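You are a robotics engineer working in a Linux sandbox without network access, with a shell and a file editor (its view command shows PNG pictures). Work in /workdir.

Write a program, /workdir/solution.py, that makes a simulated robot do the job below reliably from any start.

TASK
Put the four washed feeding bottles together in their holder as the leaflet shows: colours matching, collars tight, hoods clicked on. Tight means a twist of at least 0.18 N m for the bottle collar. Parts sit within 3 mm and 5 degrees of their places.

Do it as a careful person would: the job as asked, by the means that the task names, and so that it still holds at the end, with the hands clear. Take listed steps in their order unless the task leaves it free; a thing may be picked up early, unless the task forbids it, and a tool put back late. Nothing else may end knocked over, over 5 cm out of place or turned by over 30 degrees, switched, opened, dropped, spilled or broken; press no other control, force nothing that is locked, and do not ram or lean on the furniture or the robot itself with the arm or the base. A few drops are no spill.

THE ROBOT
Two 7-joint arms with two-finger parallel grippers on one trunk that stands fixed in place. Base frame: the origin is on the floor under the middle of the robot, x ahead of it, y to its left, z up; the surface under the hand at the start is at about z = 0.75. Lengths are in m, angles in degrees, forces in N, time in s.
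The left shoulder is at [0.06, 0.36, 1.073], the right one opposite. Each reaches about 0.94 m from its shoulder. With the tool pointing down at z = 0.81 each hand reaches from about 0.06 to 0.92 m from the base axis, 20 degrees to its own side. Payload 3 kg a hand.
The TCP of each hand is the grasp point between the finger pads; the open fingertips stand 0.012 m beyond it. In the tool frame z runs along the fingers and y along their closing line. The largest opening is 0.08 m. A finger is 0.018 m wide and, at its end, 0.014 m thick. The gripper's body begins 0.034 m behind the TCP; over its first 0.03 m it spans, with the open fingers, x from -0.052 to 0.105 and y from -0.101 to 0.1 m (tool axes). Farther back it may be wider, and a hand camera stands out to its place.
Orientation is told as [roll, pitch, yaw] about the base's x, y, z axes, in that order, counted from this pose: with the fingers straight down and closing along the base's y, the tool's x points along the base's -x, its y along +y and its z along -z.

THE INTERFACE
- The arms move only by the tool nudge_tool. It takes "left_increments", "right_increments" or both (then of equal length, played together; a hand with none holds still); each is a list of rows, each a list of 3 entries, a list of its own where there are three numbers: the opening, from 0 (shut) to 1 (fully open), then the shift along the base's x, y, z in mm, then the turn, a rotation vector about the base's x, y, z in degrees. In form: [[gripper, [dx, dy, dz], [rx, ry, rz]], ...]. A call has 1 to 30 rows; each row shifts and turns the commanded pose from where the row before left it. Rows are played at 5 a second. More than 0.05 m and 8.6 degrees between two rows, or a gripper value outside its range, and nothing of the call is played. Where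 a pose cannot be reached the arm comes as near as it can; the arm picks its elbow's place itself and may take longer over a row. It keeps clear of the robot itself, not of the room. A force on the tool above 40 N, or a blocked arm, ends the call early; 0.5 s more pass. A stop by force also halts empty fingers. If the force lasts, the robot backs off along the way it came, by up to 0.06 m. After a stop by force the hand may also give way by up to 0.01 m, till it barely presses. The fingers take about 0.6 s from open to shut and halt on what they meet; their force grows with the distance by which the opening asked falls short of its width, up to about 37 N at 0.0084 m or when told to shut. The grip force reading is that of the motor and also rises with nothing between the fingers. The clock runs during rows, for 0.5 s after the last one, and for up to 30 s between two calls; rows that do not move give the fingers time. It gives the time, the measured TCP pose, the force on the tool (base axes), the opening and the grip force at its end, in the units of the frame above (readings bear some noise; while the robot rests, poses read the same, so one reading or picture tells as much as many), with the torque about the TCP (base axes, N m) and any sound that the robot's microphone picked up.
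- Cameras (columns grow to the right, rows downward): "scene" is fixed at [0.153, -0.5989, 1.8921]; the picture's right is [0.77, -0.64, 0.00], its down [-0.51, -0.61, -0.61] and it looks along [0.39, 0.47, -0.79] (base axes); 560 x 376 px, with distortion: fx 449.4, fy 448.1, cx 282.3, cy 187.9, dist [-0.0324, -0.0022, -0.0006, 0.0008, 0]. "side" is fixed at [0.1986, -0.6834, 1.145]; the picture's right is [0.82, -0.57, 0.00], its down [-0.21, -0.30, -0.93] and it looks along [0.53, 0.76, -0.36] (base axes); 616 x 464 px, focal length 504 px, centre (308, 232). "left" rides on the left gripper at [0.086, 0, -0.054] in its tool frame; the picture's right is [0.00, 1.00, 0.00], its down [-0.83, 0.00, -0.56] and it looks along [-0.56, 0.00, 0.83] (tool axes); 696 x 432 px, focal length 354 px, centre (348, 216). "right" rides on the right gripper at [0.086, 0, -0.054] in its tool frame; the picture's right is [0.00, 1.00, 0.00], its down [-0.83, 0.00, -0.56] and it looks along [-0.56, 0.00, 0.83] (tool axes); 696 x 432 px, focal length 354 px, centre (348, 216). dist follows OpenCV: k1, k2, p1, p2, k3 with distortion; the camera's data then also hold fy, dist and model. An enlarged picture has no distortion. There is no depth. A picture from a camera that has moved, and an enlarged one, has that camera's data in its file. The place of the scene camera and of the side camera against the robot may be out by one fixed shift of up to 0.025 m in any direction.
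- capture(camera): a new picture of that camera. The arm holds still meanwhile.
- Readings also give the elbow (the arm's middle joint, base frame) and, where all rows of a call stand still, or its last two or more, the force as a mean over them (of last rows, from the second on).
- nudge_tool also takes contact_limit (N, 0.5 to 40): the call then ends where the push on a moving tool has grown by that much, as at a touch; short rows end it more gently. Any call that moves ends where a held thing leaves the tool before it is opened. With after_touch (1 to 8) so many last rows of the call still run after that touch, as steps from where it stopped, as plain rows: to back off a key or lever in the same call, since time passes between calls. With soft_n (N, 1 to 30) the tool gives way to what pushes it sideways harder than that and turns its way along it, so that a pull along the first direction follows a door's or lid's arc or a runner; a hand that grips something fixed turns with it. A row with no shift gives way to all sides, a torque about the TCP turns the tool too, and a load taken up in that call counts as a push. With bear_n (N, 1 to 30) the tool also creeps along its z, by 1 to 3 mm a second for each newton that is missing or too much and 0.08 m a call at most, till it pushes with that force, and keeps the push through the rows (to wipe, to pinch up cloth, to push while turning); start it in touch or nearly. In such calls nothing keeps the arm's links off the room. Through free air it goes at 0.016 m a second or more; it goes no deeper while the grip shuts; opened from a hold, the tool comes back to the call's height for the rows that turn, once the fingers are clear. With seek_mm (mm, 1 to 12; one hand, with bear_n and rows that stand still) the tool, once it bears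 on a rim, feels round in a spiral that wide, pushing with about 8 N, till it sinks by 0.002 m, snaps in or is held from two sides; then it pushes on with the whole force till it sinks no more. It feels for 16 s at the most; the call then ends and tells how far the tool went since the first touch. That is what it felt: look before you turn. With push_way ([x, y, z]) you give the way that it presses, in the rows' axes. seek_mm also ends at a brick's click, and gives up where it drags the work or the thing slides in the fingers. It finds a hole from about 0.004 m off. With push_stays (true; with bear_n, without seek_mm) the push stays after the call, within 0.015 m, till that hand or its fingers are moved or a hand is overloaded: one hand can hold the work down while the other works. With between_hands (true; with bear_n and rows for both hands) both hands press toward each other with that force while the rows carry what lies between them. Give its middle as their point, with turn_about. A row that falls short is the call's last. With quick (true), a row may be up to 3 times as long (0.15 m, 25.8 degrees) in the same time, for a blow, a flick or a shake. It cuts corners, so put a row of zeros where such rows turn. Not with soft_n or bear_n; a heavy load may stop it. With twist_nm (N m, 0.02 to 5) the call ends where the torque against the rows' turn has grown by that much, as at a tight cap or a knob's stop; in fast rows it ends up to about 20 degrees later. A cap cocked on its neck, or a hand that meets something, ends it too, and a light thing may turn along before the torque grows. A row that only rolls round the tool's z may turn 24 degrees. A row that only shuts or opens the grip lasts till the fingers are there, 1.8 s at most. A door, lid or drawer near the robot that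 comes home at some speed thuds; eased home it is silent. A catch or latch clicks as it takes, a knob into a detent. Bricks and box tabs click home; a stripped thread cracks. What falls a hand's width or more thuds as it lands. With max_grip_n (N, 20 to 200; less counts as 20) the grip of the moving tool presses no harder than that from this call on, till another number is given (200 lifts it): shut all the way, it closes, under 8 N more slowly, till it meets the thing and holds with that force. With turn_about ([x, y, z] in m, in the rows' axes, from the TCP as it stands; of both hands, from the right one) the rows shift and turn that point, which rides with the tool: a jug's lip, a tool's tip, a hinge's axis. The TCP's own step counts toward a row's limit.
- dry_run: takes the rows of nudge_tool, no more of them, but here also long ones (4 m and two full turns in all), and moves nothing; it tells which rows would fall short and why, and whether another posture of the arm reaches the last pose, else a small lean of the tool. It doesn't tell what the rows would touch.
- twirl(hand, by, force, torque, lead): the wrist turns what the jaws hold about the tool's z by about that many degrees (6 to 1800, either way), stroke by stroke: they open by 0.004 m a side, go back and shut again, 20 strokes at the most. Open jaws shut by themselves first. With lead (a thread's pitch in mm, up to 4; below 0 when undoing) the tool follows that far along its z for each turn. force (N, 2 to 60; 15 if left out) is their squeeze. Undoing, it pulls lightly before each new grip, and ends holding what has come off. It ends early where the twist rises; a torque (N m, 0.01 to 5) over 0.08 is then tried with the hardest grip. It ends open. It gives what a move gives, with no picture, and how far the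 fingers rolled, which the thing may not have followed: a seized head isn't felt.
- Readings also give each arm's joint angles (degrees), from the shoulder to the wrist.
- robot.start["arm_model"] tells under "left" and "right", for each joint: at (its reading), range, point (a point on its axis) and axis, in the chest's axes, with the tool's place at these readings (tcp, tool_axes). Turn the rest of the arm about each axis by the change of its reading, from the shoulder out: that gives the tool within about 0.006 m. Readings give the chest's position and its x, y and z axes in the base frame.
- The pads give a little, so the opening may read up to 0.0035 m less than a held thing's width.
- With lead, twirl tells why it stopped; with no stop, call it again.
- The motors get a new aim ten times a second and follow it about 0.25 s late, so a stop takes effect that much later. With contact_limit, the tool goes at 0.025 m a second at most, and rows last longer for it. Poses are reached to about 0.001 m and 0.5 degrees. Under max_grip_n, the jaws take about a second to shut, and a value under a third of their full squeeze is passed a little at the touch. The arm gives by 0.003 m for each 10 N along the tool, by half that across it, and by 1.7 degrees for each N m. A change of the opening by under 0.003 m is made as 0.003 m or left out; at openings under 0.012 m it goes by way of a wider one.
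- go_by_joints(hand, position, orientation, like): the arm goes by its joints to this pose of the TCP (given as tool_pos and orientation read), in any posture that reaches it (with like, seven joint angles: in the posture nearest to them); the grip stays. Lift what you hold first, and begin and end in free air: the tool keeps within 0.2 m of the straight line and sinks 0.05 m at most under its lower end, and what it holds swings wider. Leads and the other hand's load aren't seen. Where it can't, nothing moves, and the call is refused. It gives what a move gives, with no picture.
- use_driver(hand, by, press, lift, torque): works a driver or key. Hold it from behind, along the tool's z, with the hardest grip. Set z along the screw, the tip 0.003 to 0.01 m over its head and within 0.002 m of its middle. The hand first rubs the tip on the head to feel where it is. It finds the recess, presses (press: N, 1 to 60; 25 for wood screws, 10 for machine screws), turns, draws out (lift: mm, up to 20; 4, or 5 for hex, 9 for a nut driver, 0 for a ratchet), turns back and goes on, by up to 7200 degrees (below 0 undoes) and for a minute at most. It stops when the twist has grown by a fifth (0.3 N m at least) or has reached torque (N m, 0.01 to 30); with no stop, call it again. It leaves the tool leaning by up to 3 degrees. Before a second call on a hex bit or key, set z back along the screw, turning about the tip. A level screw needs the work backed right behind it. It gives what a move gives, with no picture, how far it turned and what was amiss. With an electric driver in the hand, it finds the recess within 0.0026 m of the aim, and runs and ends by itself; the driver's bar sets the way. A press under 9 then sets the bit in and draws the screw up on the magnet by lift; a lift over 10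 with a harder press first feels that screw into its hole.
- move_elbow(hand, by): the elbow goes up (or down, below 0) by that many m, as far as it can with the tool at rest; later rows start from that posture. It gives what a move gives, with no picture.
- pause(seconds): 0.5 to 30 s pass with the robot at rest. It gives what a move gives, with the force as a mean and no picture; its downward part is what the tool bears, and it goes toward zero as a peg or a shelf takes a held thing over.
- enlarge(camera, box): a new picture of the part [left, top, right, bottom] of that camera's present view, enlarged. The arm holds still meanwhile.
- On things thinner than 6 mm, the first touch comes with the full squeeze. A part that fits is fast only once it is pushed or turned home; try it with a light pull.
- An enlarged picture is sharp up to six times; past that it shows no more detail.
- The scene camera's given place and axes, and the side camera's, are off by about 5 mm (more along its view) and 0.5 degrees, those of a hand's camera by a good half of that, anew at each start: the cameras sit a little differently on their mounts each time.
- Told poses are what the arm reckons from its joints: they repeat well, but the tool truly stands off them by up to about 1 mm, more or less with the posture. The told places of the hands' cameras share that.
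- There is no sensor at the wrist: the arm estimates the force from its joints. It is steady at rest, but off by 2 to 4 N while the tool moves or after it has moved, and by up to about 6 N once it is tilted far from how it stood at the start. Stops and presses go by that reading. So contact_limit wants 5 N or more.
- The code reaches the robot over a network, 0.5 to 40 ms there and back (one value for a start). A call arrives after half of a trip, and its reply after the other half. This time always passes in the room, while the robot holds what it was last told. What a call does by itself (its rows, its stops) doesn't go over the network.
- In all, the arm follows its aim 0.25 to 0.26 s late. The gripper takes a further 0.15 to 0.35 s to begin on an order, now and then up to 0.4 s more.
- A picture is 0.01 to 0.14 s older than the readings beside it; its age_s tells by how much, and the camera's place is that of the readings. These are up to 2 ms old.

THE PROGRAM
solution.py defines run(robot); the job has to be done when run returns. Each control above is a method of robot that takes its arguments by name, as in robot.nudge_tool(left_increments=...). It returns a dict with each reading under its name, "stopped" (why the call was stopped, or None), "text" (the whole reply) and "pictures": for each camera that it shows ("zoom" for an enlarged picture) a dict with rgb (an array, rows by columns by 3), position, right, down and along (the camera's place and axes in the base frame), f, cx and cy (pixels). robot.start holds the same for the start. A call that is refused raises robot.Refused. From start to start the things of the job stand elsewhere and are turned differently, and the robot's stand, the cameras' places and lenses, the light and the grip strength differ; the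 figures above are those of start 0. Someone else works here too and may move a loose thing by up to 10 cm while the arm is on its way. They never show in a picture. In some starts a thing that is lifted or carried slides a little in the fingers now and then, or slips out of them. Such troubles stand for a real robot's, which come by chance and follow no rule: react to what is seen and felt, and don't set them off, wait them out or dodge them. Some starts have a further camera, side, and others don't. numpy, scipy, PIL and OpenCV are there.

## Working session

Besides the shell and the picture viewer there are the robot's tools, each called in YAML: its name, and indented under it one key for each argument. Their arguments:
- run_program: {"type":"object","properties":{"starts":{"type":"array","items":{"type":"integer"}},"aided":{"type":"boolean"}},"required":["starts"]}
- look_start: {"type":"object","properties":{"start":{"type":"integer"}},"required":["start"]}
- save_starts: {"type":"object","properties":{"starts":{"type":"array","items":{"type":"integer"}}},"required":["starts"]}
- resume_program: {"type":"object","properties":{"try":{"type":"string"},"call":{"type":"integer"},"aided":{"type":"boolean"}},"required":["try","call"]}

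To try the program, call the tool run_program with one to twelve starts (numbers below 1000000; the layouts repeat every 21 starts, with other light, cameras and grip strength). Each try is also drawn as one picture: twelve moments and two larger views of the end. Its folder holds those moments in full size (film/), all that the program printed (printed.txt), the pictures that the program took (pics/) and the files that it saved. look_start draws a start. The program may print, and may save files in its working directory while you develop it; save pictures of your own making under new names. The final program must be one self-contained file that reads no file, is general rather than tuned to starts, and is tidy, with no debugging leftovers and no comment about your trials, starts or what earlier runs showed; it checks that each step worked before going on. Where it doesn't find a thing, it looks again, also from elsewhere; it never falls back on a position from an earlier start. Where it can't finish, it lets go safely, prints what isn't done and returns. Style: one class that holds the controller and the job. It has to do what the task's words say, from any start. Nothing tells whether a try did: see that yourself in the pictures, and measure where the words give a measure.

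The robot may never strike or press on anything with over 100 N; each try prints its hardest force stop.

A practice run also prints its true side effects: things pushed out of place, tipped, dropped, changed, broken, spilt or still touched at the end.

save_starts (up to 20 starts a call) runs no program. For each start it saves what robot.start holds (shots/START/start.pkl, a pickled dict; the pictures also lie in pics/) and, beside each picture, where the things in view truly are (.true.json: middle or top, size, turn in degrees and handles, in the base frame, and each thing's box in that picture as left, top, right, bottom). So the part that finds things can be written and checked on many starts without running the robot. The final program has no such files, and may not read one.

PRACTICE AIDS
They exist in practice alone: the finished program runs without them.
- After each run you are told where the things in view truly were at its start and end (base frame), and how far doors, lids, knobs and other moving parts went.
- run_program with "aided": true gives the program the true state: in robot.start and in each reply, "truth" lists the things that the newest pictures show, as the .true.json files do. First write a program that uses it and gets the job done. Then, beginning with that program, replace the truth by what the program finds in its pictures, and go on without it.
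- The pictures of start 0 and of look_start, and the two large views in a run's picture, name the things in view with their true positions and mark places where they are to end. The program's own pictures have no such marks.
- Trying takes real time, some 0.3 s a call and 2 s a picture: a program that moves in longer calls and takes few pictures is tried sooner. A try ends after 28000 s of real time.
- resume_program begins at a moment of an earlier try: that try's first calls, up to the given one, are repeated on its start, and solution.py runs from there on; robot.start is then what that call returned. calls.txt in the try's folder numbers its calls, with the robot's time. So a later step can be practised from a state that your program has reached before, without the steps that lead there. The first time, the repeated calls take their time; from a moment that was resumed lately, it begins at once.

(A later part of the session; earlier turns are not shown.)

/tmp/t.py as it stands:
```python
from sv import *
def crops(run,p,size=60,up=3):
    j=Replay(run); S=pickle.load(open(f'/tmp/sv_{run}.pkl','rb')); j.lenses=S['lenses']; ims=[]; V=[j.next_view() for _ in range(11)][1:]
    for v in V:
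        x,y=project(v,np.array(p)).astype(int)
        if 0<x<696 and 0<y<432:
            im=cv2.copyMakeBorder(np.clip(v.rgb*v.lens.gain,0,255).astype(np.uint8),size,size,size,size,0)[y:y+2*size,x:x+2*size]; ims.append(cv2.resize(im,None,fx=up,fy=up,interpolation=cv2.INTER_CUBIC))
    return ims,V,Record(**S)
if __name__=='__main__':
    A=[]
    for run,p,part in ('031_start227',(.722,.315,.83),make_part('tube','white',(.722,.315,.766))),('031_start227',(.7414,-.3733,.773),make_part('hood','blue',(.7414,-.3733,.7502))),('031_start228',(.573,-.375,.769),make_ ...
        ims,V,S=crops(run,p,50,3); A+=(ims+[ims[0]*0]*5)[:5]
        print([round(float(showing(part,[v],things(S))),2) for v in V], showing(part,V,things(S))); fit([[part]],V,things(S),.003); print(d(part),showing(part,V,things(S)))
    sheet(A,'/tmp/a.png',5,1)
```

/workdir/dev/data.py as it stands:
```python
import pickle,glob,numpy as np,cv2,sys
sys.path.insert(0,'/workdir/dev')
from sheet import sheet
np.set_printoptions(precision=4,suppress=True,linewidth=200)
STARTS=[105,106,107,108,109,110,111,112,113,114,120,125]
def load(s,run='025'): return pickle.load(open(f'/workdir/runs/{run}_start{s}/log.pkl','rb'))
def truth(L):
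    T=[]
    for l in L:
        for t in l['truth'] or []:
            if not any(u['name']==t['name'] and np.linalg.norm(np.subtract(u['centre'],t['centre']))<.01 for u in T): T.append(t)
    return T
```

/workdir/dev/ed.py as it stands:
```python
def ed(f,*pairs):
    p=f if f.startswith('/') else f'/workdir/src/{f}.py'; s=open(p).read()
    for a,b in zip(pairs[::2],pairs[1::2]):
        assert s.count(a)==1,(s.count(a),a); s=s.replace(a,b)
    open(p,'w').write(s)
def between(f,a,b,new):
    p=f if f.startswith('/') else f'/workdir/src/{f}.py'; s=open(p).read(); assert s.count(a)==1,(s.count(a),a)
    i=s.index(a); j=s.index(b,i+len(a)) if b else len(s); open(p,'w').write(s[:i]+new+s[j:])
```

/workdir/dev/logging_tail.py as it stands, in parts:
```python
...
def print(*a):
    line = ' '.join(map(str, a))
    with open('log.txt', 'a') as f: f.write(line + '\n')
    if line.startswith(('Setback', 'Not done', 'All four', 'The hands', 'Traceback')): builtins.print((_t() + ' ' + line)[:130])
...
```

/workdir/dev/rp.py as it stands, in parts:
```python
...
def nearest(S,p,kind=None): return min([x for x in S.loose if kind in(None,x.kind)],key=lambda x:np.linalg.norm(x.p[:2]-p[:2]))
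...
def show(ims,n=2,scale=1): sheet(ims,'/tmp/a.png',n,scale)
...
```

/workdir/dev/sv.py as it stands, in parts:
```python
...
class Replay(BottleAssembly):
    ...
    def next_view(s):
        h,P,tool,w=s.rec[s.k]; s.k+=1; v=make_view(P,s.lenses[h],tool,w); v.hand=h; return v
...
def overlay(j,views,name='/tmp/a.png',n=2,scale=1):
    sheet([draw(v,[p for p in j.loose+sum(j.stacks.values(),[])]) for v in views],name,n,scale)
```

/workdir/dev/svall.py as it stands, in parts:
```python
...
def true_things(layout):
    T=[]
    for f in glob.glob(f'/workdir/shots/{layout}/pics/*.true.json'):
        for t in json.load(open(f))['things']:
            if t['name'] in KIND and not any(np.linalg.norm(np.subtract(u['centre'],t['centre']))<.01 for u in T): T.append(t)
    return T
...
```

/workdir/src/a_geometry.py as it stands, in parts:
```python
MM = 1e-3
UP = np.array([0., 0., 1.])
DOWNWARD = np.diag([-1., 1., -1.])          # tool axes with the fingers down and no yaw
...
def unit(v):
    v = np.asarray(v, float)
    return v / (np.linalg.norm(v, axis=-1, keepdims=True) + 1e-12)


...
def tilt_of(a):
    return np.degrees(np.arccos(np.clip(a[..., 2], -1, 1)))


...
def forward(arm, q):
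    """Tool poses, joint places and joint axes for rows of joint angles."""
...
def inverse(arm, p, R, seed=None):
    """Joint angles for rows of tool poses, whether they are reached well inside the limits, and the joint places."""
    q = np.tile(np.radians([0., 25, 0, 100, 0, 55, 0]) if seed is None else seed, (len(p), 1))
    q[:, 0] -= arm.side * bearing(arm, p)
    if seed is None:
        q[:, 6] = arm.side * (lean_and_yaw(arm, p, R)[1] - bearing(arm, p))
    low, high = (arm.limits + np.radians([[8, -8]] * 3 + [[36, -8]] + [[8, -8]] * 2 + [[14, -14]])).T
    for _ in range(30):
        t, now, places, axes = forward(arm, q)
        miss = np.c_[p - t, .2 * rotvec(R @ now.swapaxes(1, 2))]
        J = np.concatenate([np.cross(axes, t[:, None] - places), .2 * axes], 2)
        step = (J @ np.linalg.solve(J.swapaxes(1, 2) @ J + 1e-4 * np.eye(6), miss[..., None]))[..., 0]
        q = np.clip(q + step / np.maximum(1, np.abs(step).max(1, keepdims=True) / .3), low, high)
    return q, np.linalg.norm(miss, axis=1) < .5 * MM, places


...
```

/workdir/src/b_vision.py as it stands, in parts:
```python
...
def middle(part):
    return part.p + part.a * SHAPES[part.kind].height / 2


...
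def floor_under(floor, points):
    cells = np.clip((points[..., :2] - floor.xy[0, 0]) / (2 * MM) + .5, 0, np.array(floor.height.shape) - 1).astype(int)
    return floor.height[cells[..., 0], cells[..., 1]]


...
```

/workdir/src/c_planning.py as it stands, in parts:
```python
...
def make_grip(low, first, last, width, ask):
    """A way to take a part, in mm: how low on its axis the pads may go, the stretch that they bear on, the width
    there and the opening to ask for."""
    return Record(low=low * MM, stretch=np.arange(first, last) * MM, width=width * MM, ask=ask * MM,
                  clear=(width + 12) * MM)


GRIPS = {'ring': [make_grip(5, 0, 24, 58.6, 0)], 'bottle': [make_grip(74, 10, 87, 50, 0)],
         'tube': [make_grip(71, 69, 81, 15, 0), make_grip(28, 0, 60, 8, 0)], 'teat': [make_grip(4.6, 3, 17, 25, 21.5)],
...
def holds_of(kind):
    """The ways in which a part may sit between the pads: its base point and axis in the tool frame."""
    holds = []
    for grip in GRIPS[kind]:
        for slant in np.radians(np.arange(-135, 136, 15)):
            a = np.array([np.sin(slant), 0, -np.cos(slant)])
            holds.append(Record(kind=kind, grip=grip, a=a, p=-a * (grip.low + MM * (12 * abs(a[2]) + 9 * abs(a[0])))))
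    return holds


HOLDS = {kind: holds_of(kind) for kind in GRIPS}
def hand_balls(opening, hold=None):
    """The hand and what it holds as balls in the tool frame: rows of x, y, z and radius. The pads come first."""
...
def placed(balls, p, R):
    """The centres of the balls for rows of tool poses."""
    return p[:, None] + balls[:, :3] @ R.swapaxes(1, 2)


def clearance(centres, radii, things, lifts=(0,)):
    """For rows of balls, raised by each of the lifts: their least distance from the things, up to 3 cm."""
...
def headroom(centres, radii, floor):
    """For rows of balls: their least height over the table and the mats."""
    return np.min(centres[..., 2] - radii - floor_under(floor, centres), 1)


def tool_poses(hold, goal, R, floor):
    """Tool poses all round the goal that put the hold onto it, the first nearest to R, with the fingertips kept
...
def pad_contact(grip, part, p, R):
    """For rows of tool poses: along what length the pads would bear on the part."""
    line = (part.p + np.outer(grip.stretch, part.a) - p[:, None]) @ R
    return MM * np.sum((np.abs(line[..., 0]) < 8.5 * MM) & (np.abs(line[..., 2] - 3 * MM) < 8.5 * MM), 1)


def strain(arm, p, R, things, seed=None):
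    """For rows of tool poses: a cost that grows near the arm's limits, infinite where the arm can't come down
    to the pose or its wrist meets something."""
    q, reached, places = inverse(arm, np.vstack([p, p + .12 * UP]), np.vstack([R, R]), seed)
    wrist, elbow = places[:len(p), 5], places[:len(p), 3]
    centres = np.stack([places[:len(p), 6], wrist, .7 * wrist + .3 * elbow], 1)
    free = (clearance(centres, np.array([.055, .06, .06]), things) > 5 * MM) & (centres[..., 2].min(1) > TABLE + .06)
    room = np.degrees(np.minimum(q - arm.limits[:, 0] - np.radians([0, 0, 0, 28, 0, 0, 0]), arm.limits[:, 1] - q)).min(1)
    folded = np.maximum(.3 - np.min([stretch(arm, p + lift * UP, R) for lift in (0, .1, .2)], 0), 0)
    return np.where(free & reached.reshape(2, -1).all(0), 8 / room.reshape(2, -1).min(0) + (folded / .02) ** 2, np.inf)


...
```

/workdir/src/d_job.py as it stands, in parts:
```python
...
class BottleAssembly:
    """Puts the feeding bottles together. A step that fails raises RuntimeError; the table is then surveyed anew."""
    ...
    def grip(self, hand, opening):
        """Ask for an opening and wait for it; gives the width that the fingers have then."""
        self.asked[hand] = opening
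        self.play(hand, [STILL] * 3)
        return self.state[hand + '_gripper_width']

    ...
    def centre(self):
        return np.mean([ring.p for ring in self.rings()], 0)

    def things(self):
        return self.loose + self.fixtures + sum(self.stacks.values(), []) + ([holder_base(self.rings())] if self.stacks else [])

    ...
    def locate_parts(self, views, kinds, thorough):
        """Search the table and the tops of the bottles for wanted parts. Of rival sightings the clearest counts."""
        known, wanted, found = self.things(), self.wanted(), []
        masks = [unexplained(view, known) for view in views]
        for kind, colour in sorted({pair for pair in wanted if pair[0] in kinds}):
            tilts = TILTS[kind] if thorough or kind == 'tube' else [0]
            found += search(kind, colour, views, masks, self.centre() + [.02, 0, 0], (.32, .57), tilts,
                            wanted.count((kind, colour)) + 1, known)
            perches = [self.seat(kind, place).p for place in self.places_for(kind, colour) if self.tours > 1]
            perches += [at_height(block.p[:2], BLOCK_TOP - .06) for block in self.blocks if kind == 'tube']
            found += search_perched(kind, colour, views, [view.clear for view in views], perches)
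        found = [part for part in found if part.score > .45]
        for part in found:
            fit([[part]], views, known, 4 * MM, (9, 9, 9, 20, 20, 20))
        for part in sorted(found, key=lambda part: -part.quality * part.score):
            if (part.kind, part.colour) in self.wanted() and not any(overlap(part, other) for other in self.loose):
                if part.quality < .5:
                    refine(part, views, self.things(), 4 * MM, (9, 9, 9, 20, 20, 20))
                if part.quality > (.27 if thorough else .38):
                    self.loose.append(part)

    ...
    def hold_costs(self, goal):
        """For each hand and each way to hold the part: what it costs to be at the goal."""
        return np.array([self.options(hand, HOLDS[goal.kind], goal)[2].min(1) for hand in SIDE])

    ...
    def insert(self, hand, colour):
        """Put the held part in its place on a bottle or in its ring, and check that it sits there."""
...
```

```bash
cd /workdir; ls runs | tr '\n' ' '; (./py dev/svall.py 025_start106 025_start108 025_start109 025_start110 > /tmp/o1 2>&1 & ./py dev/svall.py 025_start111 025_start112 025_start113 025_start107 > /tmp/o2 2>&1; wait); cat /tmp/o1 /tmp/o2
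```

```text
003_start0 005_start0 006_start0 007_start0 008_start0 009_start0 010_start0 011_start0 012_start0 013_start0 014_start0 015_start0 016_start0 017_start0 018_start0 019_start0 020_start0 021_start0 022_start0 023_start0 024_start2 024_start20 025_start105 025_start106 025_start107 025_start108 025_start109 025_start110 025_start111 025_start112 025_start113 025_start114 025_start120 025_start125 026_start0 026_start3 026_start4 027_start4 028_start0 028_start3 028_start4 028_start6 029_start6 030_start0 031_start210 031_start212 031_start220 031_start221 031_start222 031_start223 031_start224 031_start226 031_start227 031_start228 031_start229 031_start230 025_start106 L 1 cpu 28 blocks 5 wanted [] ['MISS feeding bottle [0.415, 0.285, 0.814] t0 got bottle/blue [407.3 286.3 752.4] t4.1 q0.72'] weak ['hood/green [ 428.9 -382.2  795.8] t158.7 q0.46 s0.48']
025_start108 L 3 cpu 31 blocks 4 wanted [] ['MISS vent tube [0.399, 0.464, 0.765] t69 got tube/white [509.2 483.2 763.1] t77.9 q0.77', 'MISS feeding bottle [0.436, 0.324, 0.814] t0 got bottle/blue [435.4 326.3 754.4] t2.1 q0.48'] weak []
025_start109 L 4 cpu 31 blocks 5 wanted [('bottle', 'pink')] ['MISS feeding bottle [0.4, 0.441, 0.814] t0 got bottle/blue [378.4 297.  753.5] t12.2 q0.53', 'MISS rubber teat [0.415, -0.188, 0.777] t0 got teat/amber [ 412.3 -187.2  754.7] t0.7 q0.69', 'MISS feeding bottle [0.386, 0.297, 0.814] t0 got bottle/blue [378.4 297.  753.5] t12.2 q0.53', 'MISS rubber teat [0.385, -0.424, 0.769] t0 got teat/amber [ 584.6 -417.5  750.2] t2.0 q0.64'] weak ['teat/amber [366.6 331.3 771.9] t117.5 q0.29 s0.62']
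025_start110 L 5 cpu 29 blocks 5 wanted [('hood', 'green')] ['MISS vent tube [0.405, 0.437, 0.77] t78 got tube/white [428.7 465.1 755.2] t72.1 q0.56', 'MISS feeding bottle [0.401, 0.362, 0.814] t0 got bottle/green [506.  344.8 758.9] t0.4 q0.65'] weak ['bottle/blue [ 561.6 -341.6  756.6] t1.3 q0.40 s0.51']
025_start111 L 6 cpu 33 blocks 5 wanted [] ['MISS rubber teat [0.415, -0.238, 0.777] t0 got teat/amber [ 410.2 -237.1  754.2] t1.8 q0.63', 'MISS feeding bottle [0.421, 0.321, 0.814] t0 got bottle/blue [416.9 321.5 752.1] t11.1 q0.54', 'MISS rubber teat [0.415, -0.397, 0.777] t0 got teat/amber [ 410.8 -398.4  755.1] t1.4 q0.48'] weak ['bottle/blue [416.9 321.5 752.1] t11.1 q0.54 s0.54']
025_start112 L 7 cpu 33 blocks 4 wanted [] ['MISS bottle collar [0.595, -0.265, 0.768] t0 got collar/pink [ 595.1 -265.7  770.9] t178.0 q0.50'] weak ['collar/green [ 684.1 -251.   758. ] t0.6 q0.39 s0.90', 'collar/blue [ 778.  -267.3  758.1] t0.7 q0.41 s0.93', 'tube/white [807.  220.  750.4] t0.5 q0.41 s0.72']
025_start113 L 8 cpu 27 blocks 4 wanted [('hood', 'green')] [] weak []
025_start107 L 2 cpu 37 blocks 4 wanted [] [] weak []
```

```bash
cd /workdir; cat > /tmp/t2.py <<'E'
from sv import *
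run='025_start109'
j=Replay(run); S=pickle.load(open(f'/tmp/sv_{run}.pkl','rb')); vars(j).update(S); j.k=0
V=[j.next_view() for _ in range(len(j.rec))]
print(j.centre(), len(V))
for v in V: print(v.hand,(v.eye-j.centre()*[1,1,0]).round(2), v.axes[2].round(2))
overlay(j,V[1:11],n=3,scale=.7)
for f in j.fixtures: print(f.p.round(3),f.half)
E
./py /tmp/t2.py
```

```text
[0.529  0.0263 0.76  ] 11
left [0.01 0.02 1.12] [ 0.37  0.   -0.93]
left [0.03 0.16 1.12] [ 0.2   0.   -0.98]
left [0.03 0.4  1.12] [ 0.2   0.01 -0.98]
left [0.17 0.28 1.12] [ 0.01 -0.2  -0.98]
left [0.33 0.4  1.12] [-0.06 -0.01 -1.  ]
left [0.31 0.14 1.12] [-0.06  0.   -1.  ]
right [ 0.03 -0.16  1.12] [ 0.21  0.   -0.98]
right [ 0.03 -0.4   1.12] [ 0.21 -0.   -0.98]
right [ 0.17 -0.28  1.12] [ 0.    0.21 -0.98]
right [ 0.33 -0.4   1.12] [-0.07  0.01 -1.  ]
right [ 0.31 -0.14  1.12] [-0.07  0.   -1.  ]
[0.917 0.051 0.854] [0.208 0.155 0.06 ]
[0.529 0.746 1.26 ] [1.  0.1 0.5]
[ 0.529 -0.694  1.26 ] [1.  0.1 0.5]
[0.657 0.252 0.792] [0.012 0.012 0.034]
[0.577 0.252 0.792] [0.012 0.012 0.034]
[0.497 0.252 0.792] [0.012 0.012 0.034]
[0.417 0.252 0.792] [0.012 0.012 0.034]
[0.737 0.252 0.792] [0.012 0.012 0.034]
```

View /tmp/a.png

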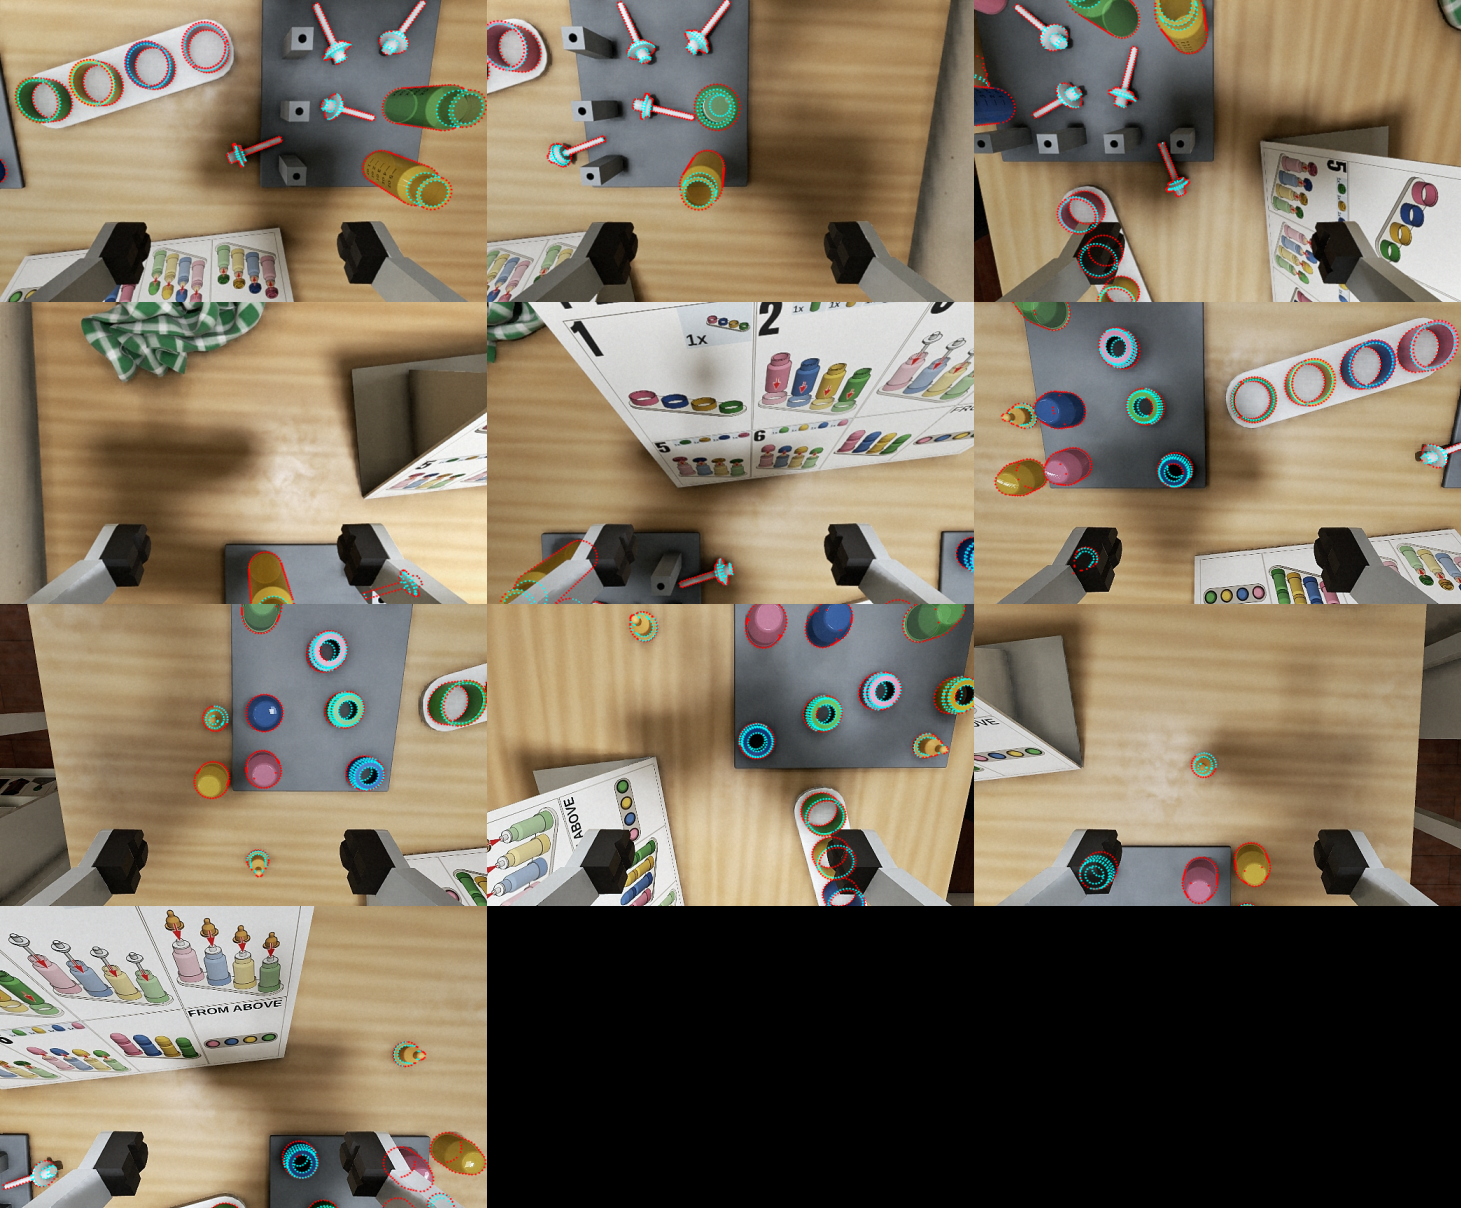

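```bash
cd /workdir; cat > /tmp/t2.py <<'E'
from svall import *
sys.path.insert(0,'/tmp')
from t import crops
for L in 5,8,1,7:
    print(L,[(t['name'][-5:],t['centre'],t.get('colour')) for t in true_things(L) if 'hood' in t['name'] or (L==7 and 'collar' in t['name'])])
for run in '025_start110','025_start113','025_start106':
    S=Record(**pickle.load(open(f'/tmp/sv_{run}.pkl','rb'))); print(run,np.mean([s[0].p for s in S.stacks.values()],0),[d(p) for p in S.loose if p.kind=='hood'])
ims,V,S=crops('025_start112',(.595,-.265,.768),40,4)
show(ims,5)
E
./py /tmp/t2.py
```

```text
5 [(' hood', [0.814, -0.21, 0.773], None)]
8 [(' hood', [0.739, -0.401, 0.781], None)]
1 [(' hood', [0.836, -0.26, 0.773], None)]
7 [('ollar', [0.595, -0.265, 0.768], None), (' hood', [0.918, -0.359, 0.773], None), ('ollar', [0.778, -0.267, 0.768], None)]
025_start110 [0.6131 0.0835 0.76  ] ['hood/pink [ 815.  -211.4  750.8] t0.6 q0.75', 'hood/yellow [ 665.6 -361.   755.2] t11.9 q0.73', 'hood/blue [409.8 338.  778.2] t90.4 q0.54']
025_start113 [ 0.6147 -0.0219  0.76  ] ['hood/blue [ 612.1 -437.9  758.1] t1.1 q0.79', 'hood/pink [ 738.7 -400.7  758.1] t0.7 q0.79', 'hood/yellow [ 539.  -394.8  758. ] t0.5 q0.77']
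025_start106 [0.6223 0.0321 0.76  ] ['hood/yellow [ 575.3 -424.8  749. ] t1.9 q0.82', 'hood/pink [ 835.5 -259.   748.9] t0.2 q0.75', 'hood/blue [ 695.8 -419.   749.2] t0.9 q0.74', 'hood/green [ 428.9 -382.2  795.8] t158.7 q0.46']
```

View /tmp/a.png

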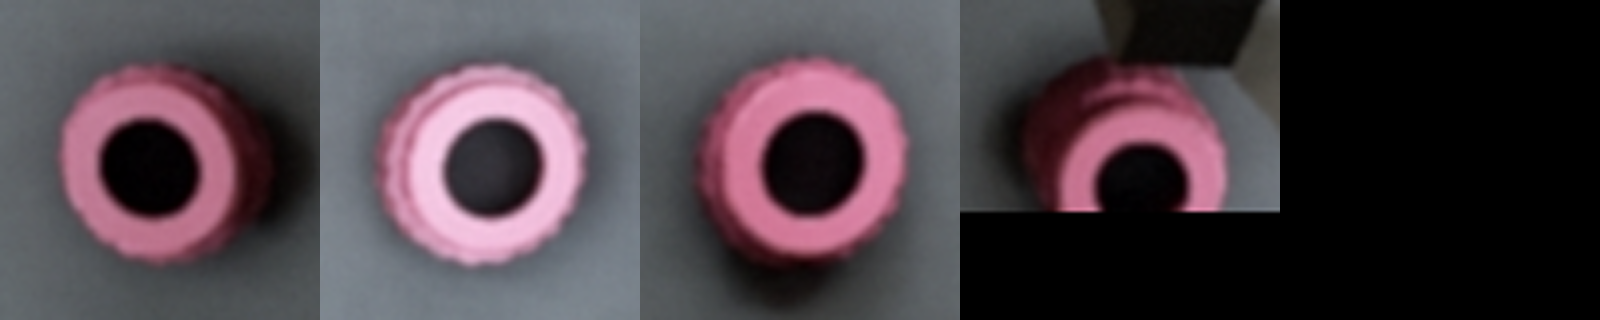

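```bash
cd /workdir; ls /tmp/sv_*.pkl | tr '\n' ' '; ls shots | tr '\n' ' '; ls /tmp/*.pkl | grep -v sv_ | tr '\n' ' '; cat dev/vt.py | head -60; cat src/build.py; cat dev/xlib.py | head -80
```

```text
/tmp/sv_025_start105.pkl /tmp/sv_025_start106.pkl /tmp/sv_025_start107.pkl /tmp/sv_025_start108.pkl /tmp/sv_025_start109.pkl /tmp/sv_025_start110.pkl /tmp/sv_025_start111.pkl /tmp/sv_025_start112.pkl /tmp/sv_025_start113.pkl /tmp/sv_025_start114.pkl /tmp/sv_025_start120.pkl /tmp/sv_025_start125.pkl /tmp/sv_031_start210.pkl /tmp/sv_031_start212.pkl /tmp/sv_031_start220.pkl /tmp/sv_031_start221.pkl /tmp/sv_031_start222.pkl /tmp/sv_031_start223.pkl /tmp/sv_031_start224.pkl /tmp/sv_031_start226.pkl /tmp/sv_031_start227.pkl /tmp/sv_031_start228.pkl /tmp/sv_031_start229.pkl /tmp/sv_031_start230.pkl 0 1 10 1010 11 12 13 14 15 16 17 18 19 2 20 21 23 3 36 4 42 5 6 7 8 9 /tmp/scene105.pkl /tmp/scene106.pkl /tmp/scene107.pkl /tmp/scene108.pkl /tmp/scene109.pkl /tmp/scene110.pkl /tmp/scene111.pkl /tmp/scene112.pkl /tmp/scene113.pkl /tmp/scene114.pkl /tmp/scene120.pkl /tmp/scene125.pkl import sys,time; sys.path.insert(0,'/workdir/dev')
from data import *
for f in('head','a_geometry','b_vision','c_planning'): exec(compile(open(f'/workdir/src/{f}.py').read(),f'/workdir/src/{f}.py','exec'))
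def mk(l,lens):
    h=l['cam']; st=l['state']
    tool=(np.array(st[h+'_tool_pos']),Rotation.from_euler('xyz',st[h+'_orientation'],degrees=True).as_matrix()@DOWNWARD)
    v=make_view(l,lens[h],tool,st[h+'_gripper_width']); v.tag=l['tag']; v.cam=h; return v
def lenses(): return {h:Record(gain=np.ones(3),shift=np.zeros(3),twist=np.zeros(3)) for h in SIDE}
def draw(v,parts,pads=False,up=1):
    im=np.clip(v.rgb*v.lens.gain,0,255).astype(np.uint8); im=cv2.resize(im,None,fx=up,fy=up,interpolation=cv2.INTER_CUBIC)
    for p in parts:
        P,N,T,s=outline(p,v.eye,max(1.5*MM,np.linalg.norm(p.p-v.eye)/100)); k=~hidden(P,v.eye,[o for o in parts if o is not p])
        for (x,y),f in zip((project(v,P[k])+.5)*up-.5,s[k]):
            if abs(x)<3000 and abs(y)<3000: cv2.circle(im,(int(x*16),int(y*16)),12,(255,0,0) if f else (0,255,255),-1,cv2.LINE_AA,4)
    if pads:
        for x,y in (project(v,pad_edges(v)[0])+.5)*up-.5: cv2.circle(im,(int(x*16),int(y*16)),12,(255,0,255),-1,cv2.LINE_AA,4)
    return im
def calib(s):
    L=load(s); lens=lenses(); V=[mk(l,lens) for l in L]
    for h in SIDE: lens[h].gain=balance([v for v in V if v.cam==h and not v.tag.startswith('close')])
    for v in V: develop(v)
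    S=[v for v in V if not v.tag.startswith('close')]
    rings=[search('ring',c,V[:1],[V[0].clear],(.65,.05),(.25,.35)) for c in COLOURS]
    sc=[round(r.score,2) for r in rings]
    for r in rings: r.p[2]=.76
    fit(rings,S,reach=.009,give=lambda p:np.diag([0,0,1/.004,100,100,0]),lenses=list(lens.values()))
    for v in V: develop(v)
    return L,lens,V,S,rings,sc
KIND={'feeding bottle':'bottle','vent tube':'tube','rubber teat':'teat','bottle collar':'collar','bottle hood':'hood'}
def prep(s):
    L=load(s); lens=lenses(); V=[mk(l,lens) for l in L]
    S=[v for v in V if not v.tag.startswith('close')]
    for h in SIDE: lens[h].gain=balance([v for v in S if v.cam==h])
    for h in SIDE: lens[h].shift=pad_shift([v for v in S if v.cam==h])
    for v in V: develop(v)
    return L,lens,V,S
def true_rings(L):
    t=[t for t in truth(L) if 'holder' in t['name']][0]
    return [make_part('ring',c,np.r_[t['centre'][:2],.76]+heading(np.radians(t['yaw']))*(k-1.5)*.078) for k,c in enumerate(COLOURS)]
PADS=0
def calib(s):
    L,lens,V,S=prep(s)
    rings=[search('ring',c,V[:1],[V[0].clear],(.65,.05),(.25,.35)) for c in COLOURS]
    fit([[r] for r in rings],S,reach=.009,doubt=(9,9,.5,.3,.3,1),lenses=list(lens.values()))
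    for v in V: develop(v)
    return L,lens,V,S,rings
def scene(s,verbose=True):
    L,lens,V,S,rings=calib(s); c=np.mean([r.p for r in rings],0); tm=[time.time()]
    leaf=find_leaflet(S,c); known=list(rings); tm.append(time.time()); boxes=[leaf,holder_base(rings)]
    def find(kind,colour):
        p=search(kind,colour,S,[unexplained(v,known+boxes) for v in S],c+[.02,0,0],(.3,.6),known+boxes)
        if p: fit([[p]],S,known+boxes,reach=.004); known.append(p)
        return p
    for col in COLOURS: find('bottle',col)
    tm.append(time.time())
    for kind in('collar','hood'):
        for col in COLOURS: find(kind,col)
    for i in range(4): find('teat','amber')
    tm.append(time.time())
    B=find_blocks(S,[unexplained(v,known+boxes) for v in S],c,(.3,.5))
import sys
parts=[open(f'/workdir/src/{f}.py').read().strip('\n') for f in('head','a_geometry','b_vision','c_planning','d_job')]
text=parts[0]+'\n\n'+'\n\n\n'.join(parts[1:])+'\n'
if sys.argv[1:2]==['dev']:
    text+=f"\nRESUME = {(sys.argv[2],int(sys.argv[3])) if sys.argv[2:] else None}\n"+open('/workdir/dev/logging_tail.py').read()
open('/workdir/solution.py','w').write(text); compile(text,'solution.py','exec'); print(text.count('\n'),'lines')
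import numpy as np, pickle, cv2, time
from scipy.spatial.transform import Rotation as Ro
R0=np.diag([-1.,1,-1])
def rpy(r,p,y): return Ro.from_euler('xyz',[r,p,y],degrees=True).as_matrix()@R0
def rot(ax,deg): 
    ax=np.array(ax,float); return Ro.from_rotvec(ax/np.linalg.norm(ax)*np.radians(deg)).as_matrix()
class X:
    def __init__(s,robot):
        s.r=robot; s.st=robot.start; s.g={h:min(1,s.st[h+'_gripper_width']/.08) for h in('left','right')}; s.log=[]
    def call(s,name,**k):
        r=getattr(s.r,name)(**k)
        if 'clock' in r: s.st=r
        return r
    def pose(s,h): return np.array(s.st[h+'_tool_pos']),rpy(*s.st[h+'_orientation'])
    def show(s,h,tag=''):
        r=s.st
        extra=[l for l in r['text'].split('\n') if not l.startswith(('left','right','chest','clock'))]
        print(tag,r["clock"],r[h+'_tool_pos'],r[h+'_orientation'],'F',r[h+'_force'],'T',r[h+'_torque'],'w',r[h+'_gripper_width'],r[h+'_grasp_force'],[e[:150].replace("the force on the tool changed by as much as was asked; the commanded pose now lies on the row's line, as far along as the tool got","F") if 0 else e.split("; the commanded")[0] for e in extra] or "")
    def rows(s,h,p,R,step=.04,ang=7):
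        p0,Rc=s.pose(h)
        if R is None: R=Rc
        d=np.array(p)-p0; rv=Ro.from_matrix(R@Rc.T).as_rotvec(degrees=True)
        n=max(1,int(np.ceil(max(np.linalg.norm(d)/step,np.linalg.norm(rv)/ang))))
        return [[s.g[h],list(d*1000/n),list(rv/n)]]*n
    def move(s,h,p,R=None,g=None,step=.04,ang=7,fine=False,**k):
        if g is not None: s.g[h]=g
        rows=s.rows(h,p,R,step,ang)
        for i in range(0,len(rows),30):
            r=s.call('nudge_tool',**{h+'_increments':rows[i:i+30]},**k)
            if r['stopped']: print('STOP',r['stopped']); return r
        if fine:
            s.call('nudge_tool',**{h+'_increments':[[s.g[h],[0,0,0],[0,0,0]]]*2})
            r=s.call('nudge_tool',**{h+'_increments':s.rows(h,p,R)+[[s.g[h],[0,0,0],[0,0,0]]]})
        return r
    def rel(s,h,d,**k): return s.move(h,s.pose(h)[0]+np.array(d),**k)
    def grip(s,h,g,**k):
        s.g[h]=g
        return s.call('nudge_tool',**{h+'_increments':[[g,[0,0,0],[0,0,0]]]*3},**k)
    def pic(s,cam,tag='',box=None):
        r=s.r.capture(camera=cam) if box is None else s.r.enlarge(camera=cam,box=list(box))
        p=dict(list(r['pictures'].values())[0]); p['tag']=tag; p['cam']=cam; p['truth']=r.get('truth')
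        p['state']={k:v for k,v in s.st.items() if k not in('pictures','text','truth')}
        s.log.append(p); return p
    def zoom(s,cam,pt,z,tag='',ref=None):
        if cam in('left','right'):
            p,R=s.pose(cam); c=p+R@[.086,0,-.054]; M=np.array([[0,1,0],[-.826,0,-.563],[-.563,0,.826]])@R.T; f,cx,cy=353.6,348,216
        else:
            q=ref; c=q['position']; M=np.array([q['right'],q['down'],q['along']]); f,cx,cy=q['f'],q['cx'],q['cy']
        v=M@(np.array(pt)-c); u=v[:2]/v[2]*f+[cx,cy]
        w,h=cx/z,cy/z
        u=np.clip(u,[w,h],[2*cx-w,2*cy-h])
        return s.pic(cam,tag,[int(u[0]-w),int(u[1]-h),int(u[0]+w),int(u[1]+h)])
    def truth(s,name=None):
        r=s.r.capture(camera='scene')
        T=[t for t in r['truth'] if name is None or name in t['name']]
        return T
    def save(s): pickle.dump(s.log,open('log.pkl','wb'))
def run(robot):
    x=X(robot)
    try: main(x)
    finally: x.save()
```

```bash
cd /workdir; cat > /tmp/t3.py <<'E'
from svall import *
import re
src=open('/workdir/src/a_geometry.py').read()
def load_job(run):
    L=int(run.split('start')[1])%21
    j=BottleAssembly(Record(start=pickle.load(open(f'/workdir/shots/{L}/start.pkl','rb')))); vars(j).update(pickle.load(open(f'/tmp/sv_{run}.pkl','rb'))); j.layout=L; return j
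if __name__=='__main__':
  for f in sorted(glob.glob('/tmp/sv_*.pkl')):
    run=f[8:-4]; j=load_job(run)
    for p in j.loose:
        far=min(np.linalg.norm(middle(p)-a.point[1]) for a in j.arms.values())
        if far>.86:
            c=j.hold_costs(p); i,k=np.unravel_index(c.argmin(),c.shape); h=HOLDS[p.kind][k]
            print('L',j.layout,d(p),f'{far:.3f} cost {c.min():.1f} slant {np.degrees(np.arctan2(h.a[0],-h.a[2])):.0f}',flush=True)
E
./py /tmp/t3.py
```

```text
L 0 collar/blue [ 943.2 -267.2  749.5] t0.5 q0.47 0.942 cost inf slant -135
L 2 hood/pink [ 845.4 -145.9  757.7] t18.6 q0.73 0.872 cost 1.4 slant 30
L 2 collar/blue [ 916.9 -285.9  751.1] t1.2 q0.42 0.915 cost 2.0 slant 30
L 2 bottle/yellow [862.2 321.  768.1] t52.2 q0.64 0.890 cost 2.6 slant 90
L 3 tube/white [993.4 543.8 764.3] t19.1 q0.43 1.002 cost inf slant -135
L 7 hood/pink [ 917.9 -359.6  750.2] t1.5 q0.68 0.908 cost 1.8 slant -30
L 7 teat/amber [ 885.6 -226.6  749.8] t1.8 q0.49 0.891 cost 2.2 slant 30
L 9 tube/white [883.8 222.4 753.7] t78.7 q0.57 0.917 cost inf slant -135
L 15 hood/pink [ 875.1 -151.7  749.9] t0.3 q0.76 0.893 cost 1.7 slant 30
L 15 bottle/yellow [811.9 534.  776.2] t89.7 q0.68 0.879 cost inf slant -135
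L 20 bottle/yellow [920.4 416.3 751.2] t0.1 q0.78 0.902 cost 1.7 slant 30
L 20 hood/pink [ 946.5 -224.5  750. ] t0.5 q0.82 0.946 cost inf slant -135
L 20 teat/amber [823.9 -85.5 758.5] t0.5 q0.68 0.864 cost 1.6 slant -15
L 20 teat/amber [ 874.4 -304.8  754.5] t15.4 q0.67 0.870 cost 1.7 slant -15
L 0 collar/blue [ 943.6 -267.3  750.5] t0.3 q0.53 0.942 cost inf slant -135
L 2 hood/pink [ 845.7 -145.2  757.8] t18.9 q0.84 0.872 cost 1.4 slant 30
L 2 collar/blue [ 917.  -285.2  750.3] t0.2 q0.58 0.915 cost 1.9 slant 30
L 2 bottle/yellow [860.4 320.1 769.1] t52.0 q0.66 0.887 cost 2.7 slant 90
L 11 hood/pink [ 868.2 -412.2  749.7] t0.4 q0.80 0.864 cost 1.2 slant -15
L 13 teat/amber [ 913.3 -378.3  749.5] t1.8 q0.60 0.906 cost 2.1 slant 30
L 14 bottle/yellow [904.3 322.2 750.4] t0.1 q0.79 0.886 cost 1.6 slant 15
L 14 hood/pink [ 935.2 -282.   750.6] t0.2 q0.78 0.928 cost 2.6 slant 45
L 16 teat/amber [ 880.  -277.7  751.6] t1.9 q0.56 0.878 cost 1.7 slant -15
L 17 bottle/yellow [872.5 259.3 749.9] t0.1 q0.74 0.861 cost 1.2 slant 15
L 17 collar/blue [ 919.4 -284.2  749.4] t0.3 q0.58 0.918 cost 2.4 slant 30
L 17 tube/white [899.5 347.2 750.7] t0.2 q0.52 0.886 cost 2.1 slant -15
L 18 teat/amber [ 924.3 -295.5  750.6] t0.3 q0.65 0.918 cost 2.4 slant 30
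L 18 tube/white [896.2 429.2 750.8] t0.3 q0.61 0.885 cost 1.9 slant 15
L 18 collar/blue [ 901.1 -201.   750.5] t1.1 q0.50 0.911 cost 1.8 slant 30
L 19 hood/pink [ 929.5 -396.9  750.1] t0.2 q0.72 0.920 cost 2.1 slant 30
L 19 tube/white [846.3 103.4 750. ] t0.4 q0.57 0.874 cost 1.7 slant 15
L 20 bottle/yellow [919.8 415.4 750.7] t0.1 q0.67 0.902 cost 1.7 slant 30
L 20 hood/pink [ 947.3 -223.   751. ] t0.2 q0.70 0.946 cost inf slant -135
L 20 teat/amber [ 875.1 -303.6  755.8] t13.7 q0.57 0.870 cost 1.7 slant -15
L 20 teat/amber [824.2 -84.  760.4] t2.3 q0.55 0.863 cost 1.6 slant -15
```

```bash
cd /workdir; cat > /tmp/e.py <<'E'
from ed import *
ed('a_geometry','[[36, -8]]','[[27, -8]]')
ed('c_planning','np.radians([0, 0, 0, 28, 0, 0, 0])','np.radians([0, 0, 0, 23, 0, 0, 0])',
'''            holds.append(Record(kind=kind, grip=grip, a=a, p=-a * (grip.low + MM * (12 * abs(a[2]) + 9 * abs(a[0])))))
    return holds
''','''            p = -a * (grip.low + MM * (12 * abs(a[2]) + 9 * abs(a[0])))
            holds.append(Record(kind=kind, grip=grip, a=a, p=p, tips=False))
            if kind in ('collar', 'hood') and -.8 < a[2] < -.6:      # by the pads' corners, for a part at arm's length
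                holds.append(Record(kind=kind, grip=grip, a=a, p=p + 6.5 * MM * unit(UP - a[2] * a), tips=True))
    return holds
''')
ed('d_job',"""        for part in sorted(found, key=lambda part: -part.quality * part.score):""","""        for part in sorted(found, key=lambda part: -part.quality * part.score * (1 if part.a[2] > .9 else .7)):""",
"if part.quality > (.27 if thorough else .38):","if part.quality > (.27 if thorough or part.score > .8 else .38):")
E
./py /tmp/e.py; cat > /tmp/t4.py <<'E'
import sys; sys.path.insert(0,'/tmp')
from t3 import *
from t import crops
for run,xy in ('031_start210',(.943,-.267)),('031_start230',(.947,-.223)),('025_start114',(.884,.222)),('025_start120',(.812,.534)):
    j=load_job(run); p=nearest(j,np.array(xy)); c=j.hold_costs(p); print(d(p),p.a.round(2),j.centre().round(3))
    for i in range(2):
        print([(round(np.degrees(np.arctan2(h.a[0],-h.a[2]))),getattr(h,'tips'),round(float(x),1)) for h,x in zip(HOLDS[p.kind],c[i]) if x<np.inf])
A=crops('025_start114',(.884,.222,.76),120,1.5)[0][:4]+crops('025_start120',(.812,.534,.776),120,1.5)[0][:4]
show(A,4)
E
./py /tmp/t4.py
```

```text
collar/blue [ 943.6 -267.3  750.5] t0.3 q0.53 [-0.01  0.    1.  ] [0.67  0.135 0.76 ]
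[]
[(45, False, 3.3), (45, True, 2.7)]
hood/pink [ 947.3 -223.   751. ] t0.2 q0.70 [ 0. -0.  1.] [0.761 0.122 0.76 ]
[]
[]
tube/white [883.8 222.4 753.7] t78.7 q0.57 [ 0.52 -0.83  0.2 ] [ 0.729 -0.021  0.76 ]
[]
[]
bottle/yellow [811.9 534.  776.2] t89.7 q0.68 [0.99 0.13 0.01] [0.666 0.138 0.76 ]
[]
[]
```

View /tmp/a.png

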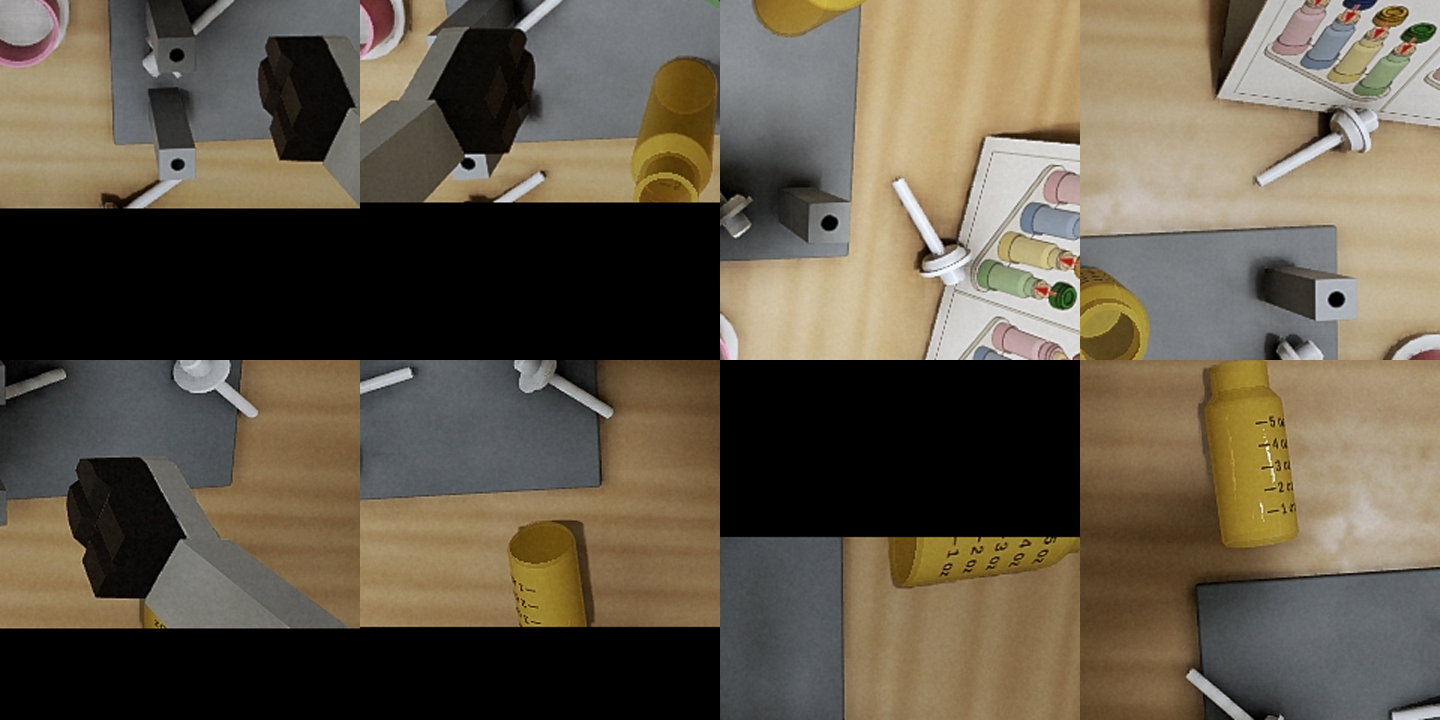

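```bash
cd /workdir; cat > /tmp/t4.py <<'E'
import sys; sys.path.insert(0,'/tmp')
from t3 import *
def why(j,goal,hand,maxtilt=78):
    arm=j.arms[hand]; others=[t for t in j.things() if t is not goal]; floor=j.floor
    for h in HOLDS[goal.kind]:
        p,R,raised=tool_poses(h,goal,DOWNWARD,floor); tilt=tilt_of(-R[...,2]); balls=hand_balls(h.grip.clear); lifts=(0,.01,.022,.036,.052,.07)
        C=placed(balls,p,R); gap=clearance(C,balls[:,3],others,lifts); own=clearance(C,balls[:,3],[goal],lifts); hr=headroom(C,balls[:,3],floor)
        q,reached,_=inverse(arm,p,R); t,now,_,_=forward(arm,q); miss=np.linalg.norm(t-p,axis=1); con=pad_contact(h.grip,goal,p,R); st=strain(arm,p,R,others)
        sc=np.minimum(np.minimum(gap,own+.006),4*hr).clip(None,.004)-miss-(tilt>maxtilt)-.004*((con<.0045)&(raised>0))
        k=sc.argmax()
        if sc[k]>-.008: print(hand,f'w{h.grip.width} slant {np.degrees(np.arctan2(h.a[0],-h.a[2])):.0f} {h.tips} tilt {tilt[k]:.0f} gap {gap[k]/MM:.1f} own {own[k]/MM:.1f} head {hr[k]/MM:.1f} miss {miss[k]/MM:.1f} raised {raised[k]/MM:.1f} con {con[k]/MM:.0f} strain {st[k]:.1f}',np.degrees(q[k]).round())
if __name__=='__main__':
  for run,xy,hand in ('031_start230',(.947,-.223),'right'),('025_start114',(.884,.222),'left'),('025_start120',(.812,.534),'left'):
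    j=load_job(run); p=nearest(j,np.array(xy)); print(d(p)); why(j,p,hand); print([ (f.p.round(2)) for f in j.fixtures[:3]])
E
./py /tmp/t4.py
```

```text
hood/pink [ 947.3 -223.   751. ] t0.2 q0.70
right w0.048600000000000004 slant 45 True tilt 45 gap -4.2 own 6.0 head 8.8 miss 0.0 raised 0.0 con 13 strain inf [   6.   87.    8.   38.    3.   11. -195.]
[array([1.15, 0.23, 0.85]), array([0.76, 0.84, 1.26]), array([ 0.76, -0.6 ,  1.26])]
tube/white [883.8 222.4 753.7] t78.7 q0.57
left w0.008 slant -90 False tilt 24 gap 2.6 own 2.0 head 2.0 miss 0.0 raised 12.4 con 17 strain inf [ 14.  79.  -5.  42.  -5.  37. -38.]
left w0.008 slant 90 False tilt 27 gap 3.2 own -1.0 head 2.0 miss 0.1 raised 13.4 con 0 strain inf [  -0.   80.   27.   44.  -53.   39. -195.]
[array([1.05, 0.03, 0.85]), array([0.73, 0.7 , 1.26]), array([ 0.73, -0.74,  1.26])]
bottle/yellow [811.9 534.  776.2] t89.7 q0.68
left w0.05 slant -120 False tilt 34 gap 30.0 own -4.0 head 2.0 miss 0.0 raised 2.7 con 7 strain 0.3 [ -5.  74. -13.  56. -11.  21.   7.]
left w0.05 slant -105 False tilt 22 gap 30.0 own 1.0 head 2.0 miss 11.6 raised 1.1 con 9 strain inf [ -6.  79. -11.  37.  -7.  48.   3.]
left w0.05 slant 120 False tilt 35 gap 30.0 own -8.0 head 2.0 miss 0.0 raised 2.9 con 7 strain inf [ -27.   77.   24.   52.    1.   27. -195.]
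[array([1.03, 0.13, 0.85]), array([0.67, 0.86, 1.26]), array([ 0.67, -0.58,  1.26])]
```

```bash
cd /workdir; cat > /tmp/e.py <<'E'
from ed import *
ed('c_planning',"""GRIPS = {'ring': [make_grip(5, 0, 24, 58.6, 0)], 'bottle': [make_grip(74, 10, 87, 50, 0)],""",
"""GRIPS = {'ring': [make_grip(5, 0, 24, 58.6, 0)], 'bottle': [make_grip(74, 10, 87, 50, 0), make_grip(24, 10, 87, 50, 0)],""")
E
./py /tmp/e.py; cat > /tmp/t5.py <<'E'
import sys; sys.path.insert(0,'/tmp')
from t4 import *
j=load_job('025_start120'); p=nearest(j,np.array((.812,.534))); c=j.hold_costs(p); print(c.min())
j=load_job('025_start114'); goal=nearest(j,np.array((.884,.222))); arm=j.arms['left']
others=[t for t in j.things() if t is not goal]
for h in HOLDS['tube']:
  if h.grip.width<.01 and abs(h.a[2])<.6:
    p,R,raised=tool_poses(h,goal,DOWNWARD,j.floor); tilt=tilt_of(-R[...,2]); balls=hand_balls(h.grip.clear); lifts=(0,.01,.022,.036,.052,.07)
    C=placed(balls,p,R); gap=clearance(C,balls[:,3],others,lifts); own=clearance(C,balls[:,3],[goal],lifts); con=pad_contact(h.grip,goal,p,R)
    q,reached,places=inverse(arm,p,R); t,now,_,_=forward(arm,q); miss=np.linalg.norm(t-p,axis=1); r2=inverse(arm,p+.12*UP,R)[1]
    wrist, elbow = places[:, 5], places[:, 3]
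    centres = np.stack([places[:, 6], wrist, .7 * wrist + .3 * elbow], 1)
    fr=clearance(centres, np.array([.055, .06, .06]), others)
    for k in np.flatnonzero((tilt<60)&(miss<.02)&(gap>-.01)): print(f'slant {np.degrees(np.arctan2(h.a[0],-h.a[2])):.0f} tilt {tilt[k]:.0f} gap {gap[k]/MM:.1f} own {own[k]/MM:.1f} miss {miss[k]/MM:.1f} {reached[k]} {r2[k]} raised {raised[k]/MM:.1f} con {con[k]/MM:.0f} wrist {fr[k]/MM:.0f}',np.degrees(q[k]).round(), 'floor',floor_under(j.floor,p[k]))
E
./py /tmp/t5.py
```

```text
1.4888294395567725
slant -90 tilt 24 gap 2.6 own 2.0 miss 0.0 True True raised 12.4 con 17 wrist -2 [ 14.  79.  -5.  42.  -5.  37. -38.] floor 0.75
slant -90 tilt 38 gap -0.1 own -4.0 miss 0.0 True True raised 16.3 con 0 wrist -14 [ 22.  75. -18.  55. -15.  21. -20.] floor 0.75
slant 75 tilt 59 gap 4.2 own -4.0 miss 0.0 True True raised 17.8 con 17 wrist 11 [  28.   88.  -31.   34.  -36.   45. -167.] floor 0.75
slant 90 tilt 27 gap 3.2 own -1.0 miss 0.1 False False raised 13.4 con 0 wrist -5 [  -0.   80.   27.   44.  -53.   39. -195.] floor 0.75
slant 90 tilt 41 gap -9.5 own -4.0 miss 0.0 True True raised 17.0 con 0 wrist -16 [  22.   75.  -18.   56.  -25.   19. -190.] floor 0.75
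slant 105 tilt 27 gap -7.6 own 5.0 miss 5.6 False False raised 8.0 con 18 wrist -2 [ 16.  85. -19.  33.  45.  45. 105.] floor 0.75
slant 105 tilt 34 gap -9.6 own 1.0 miss 0.0 False False raised 13.1 con 6 wrist -15 [ 24.  77. -21.  53.  47.  22. 105.] floor 0.75
```

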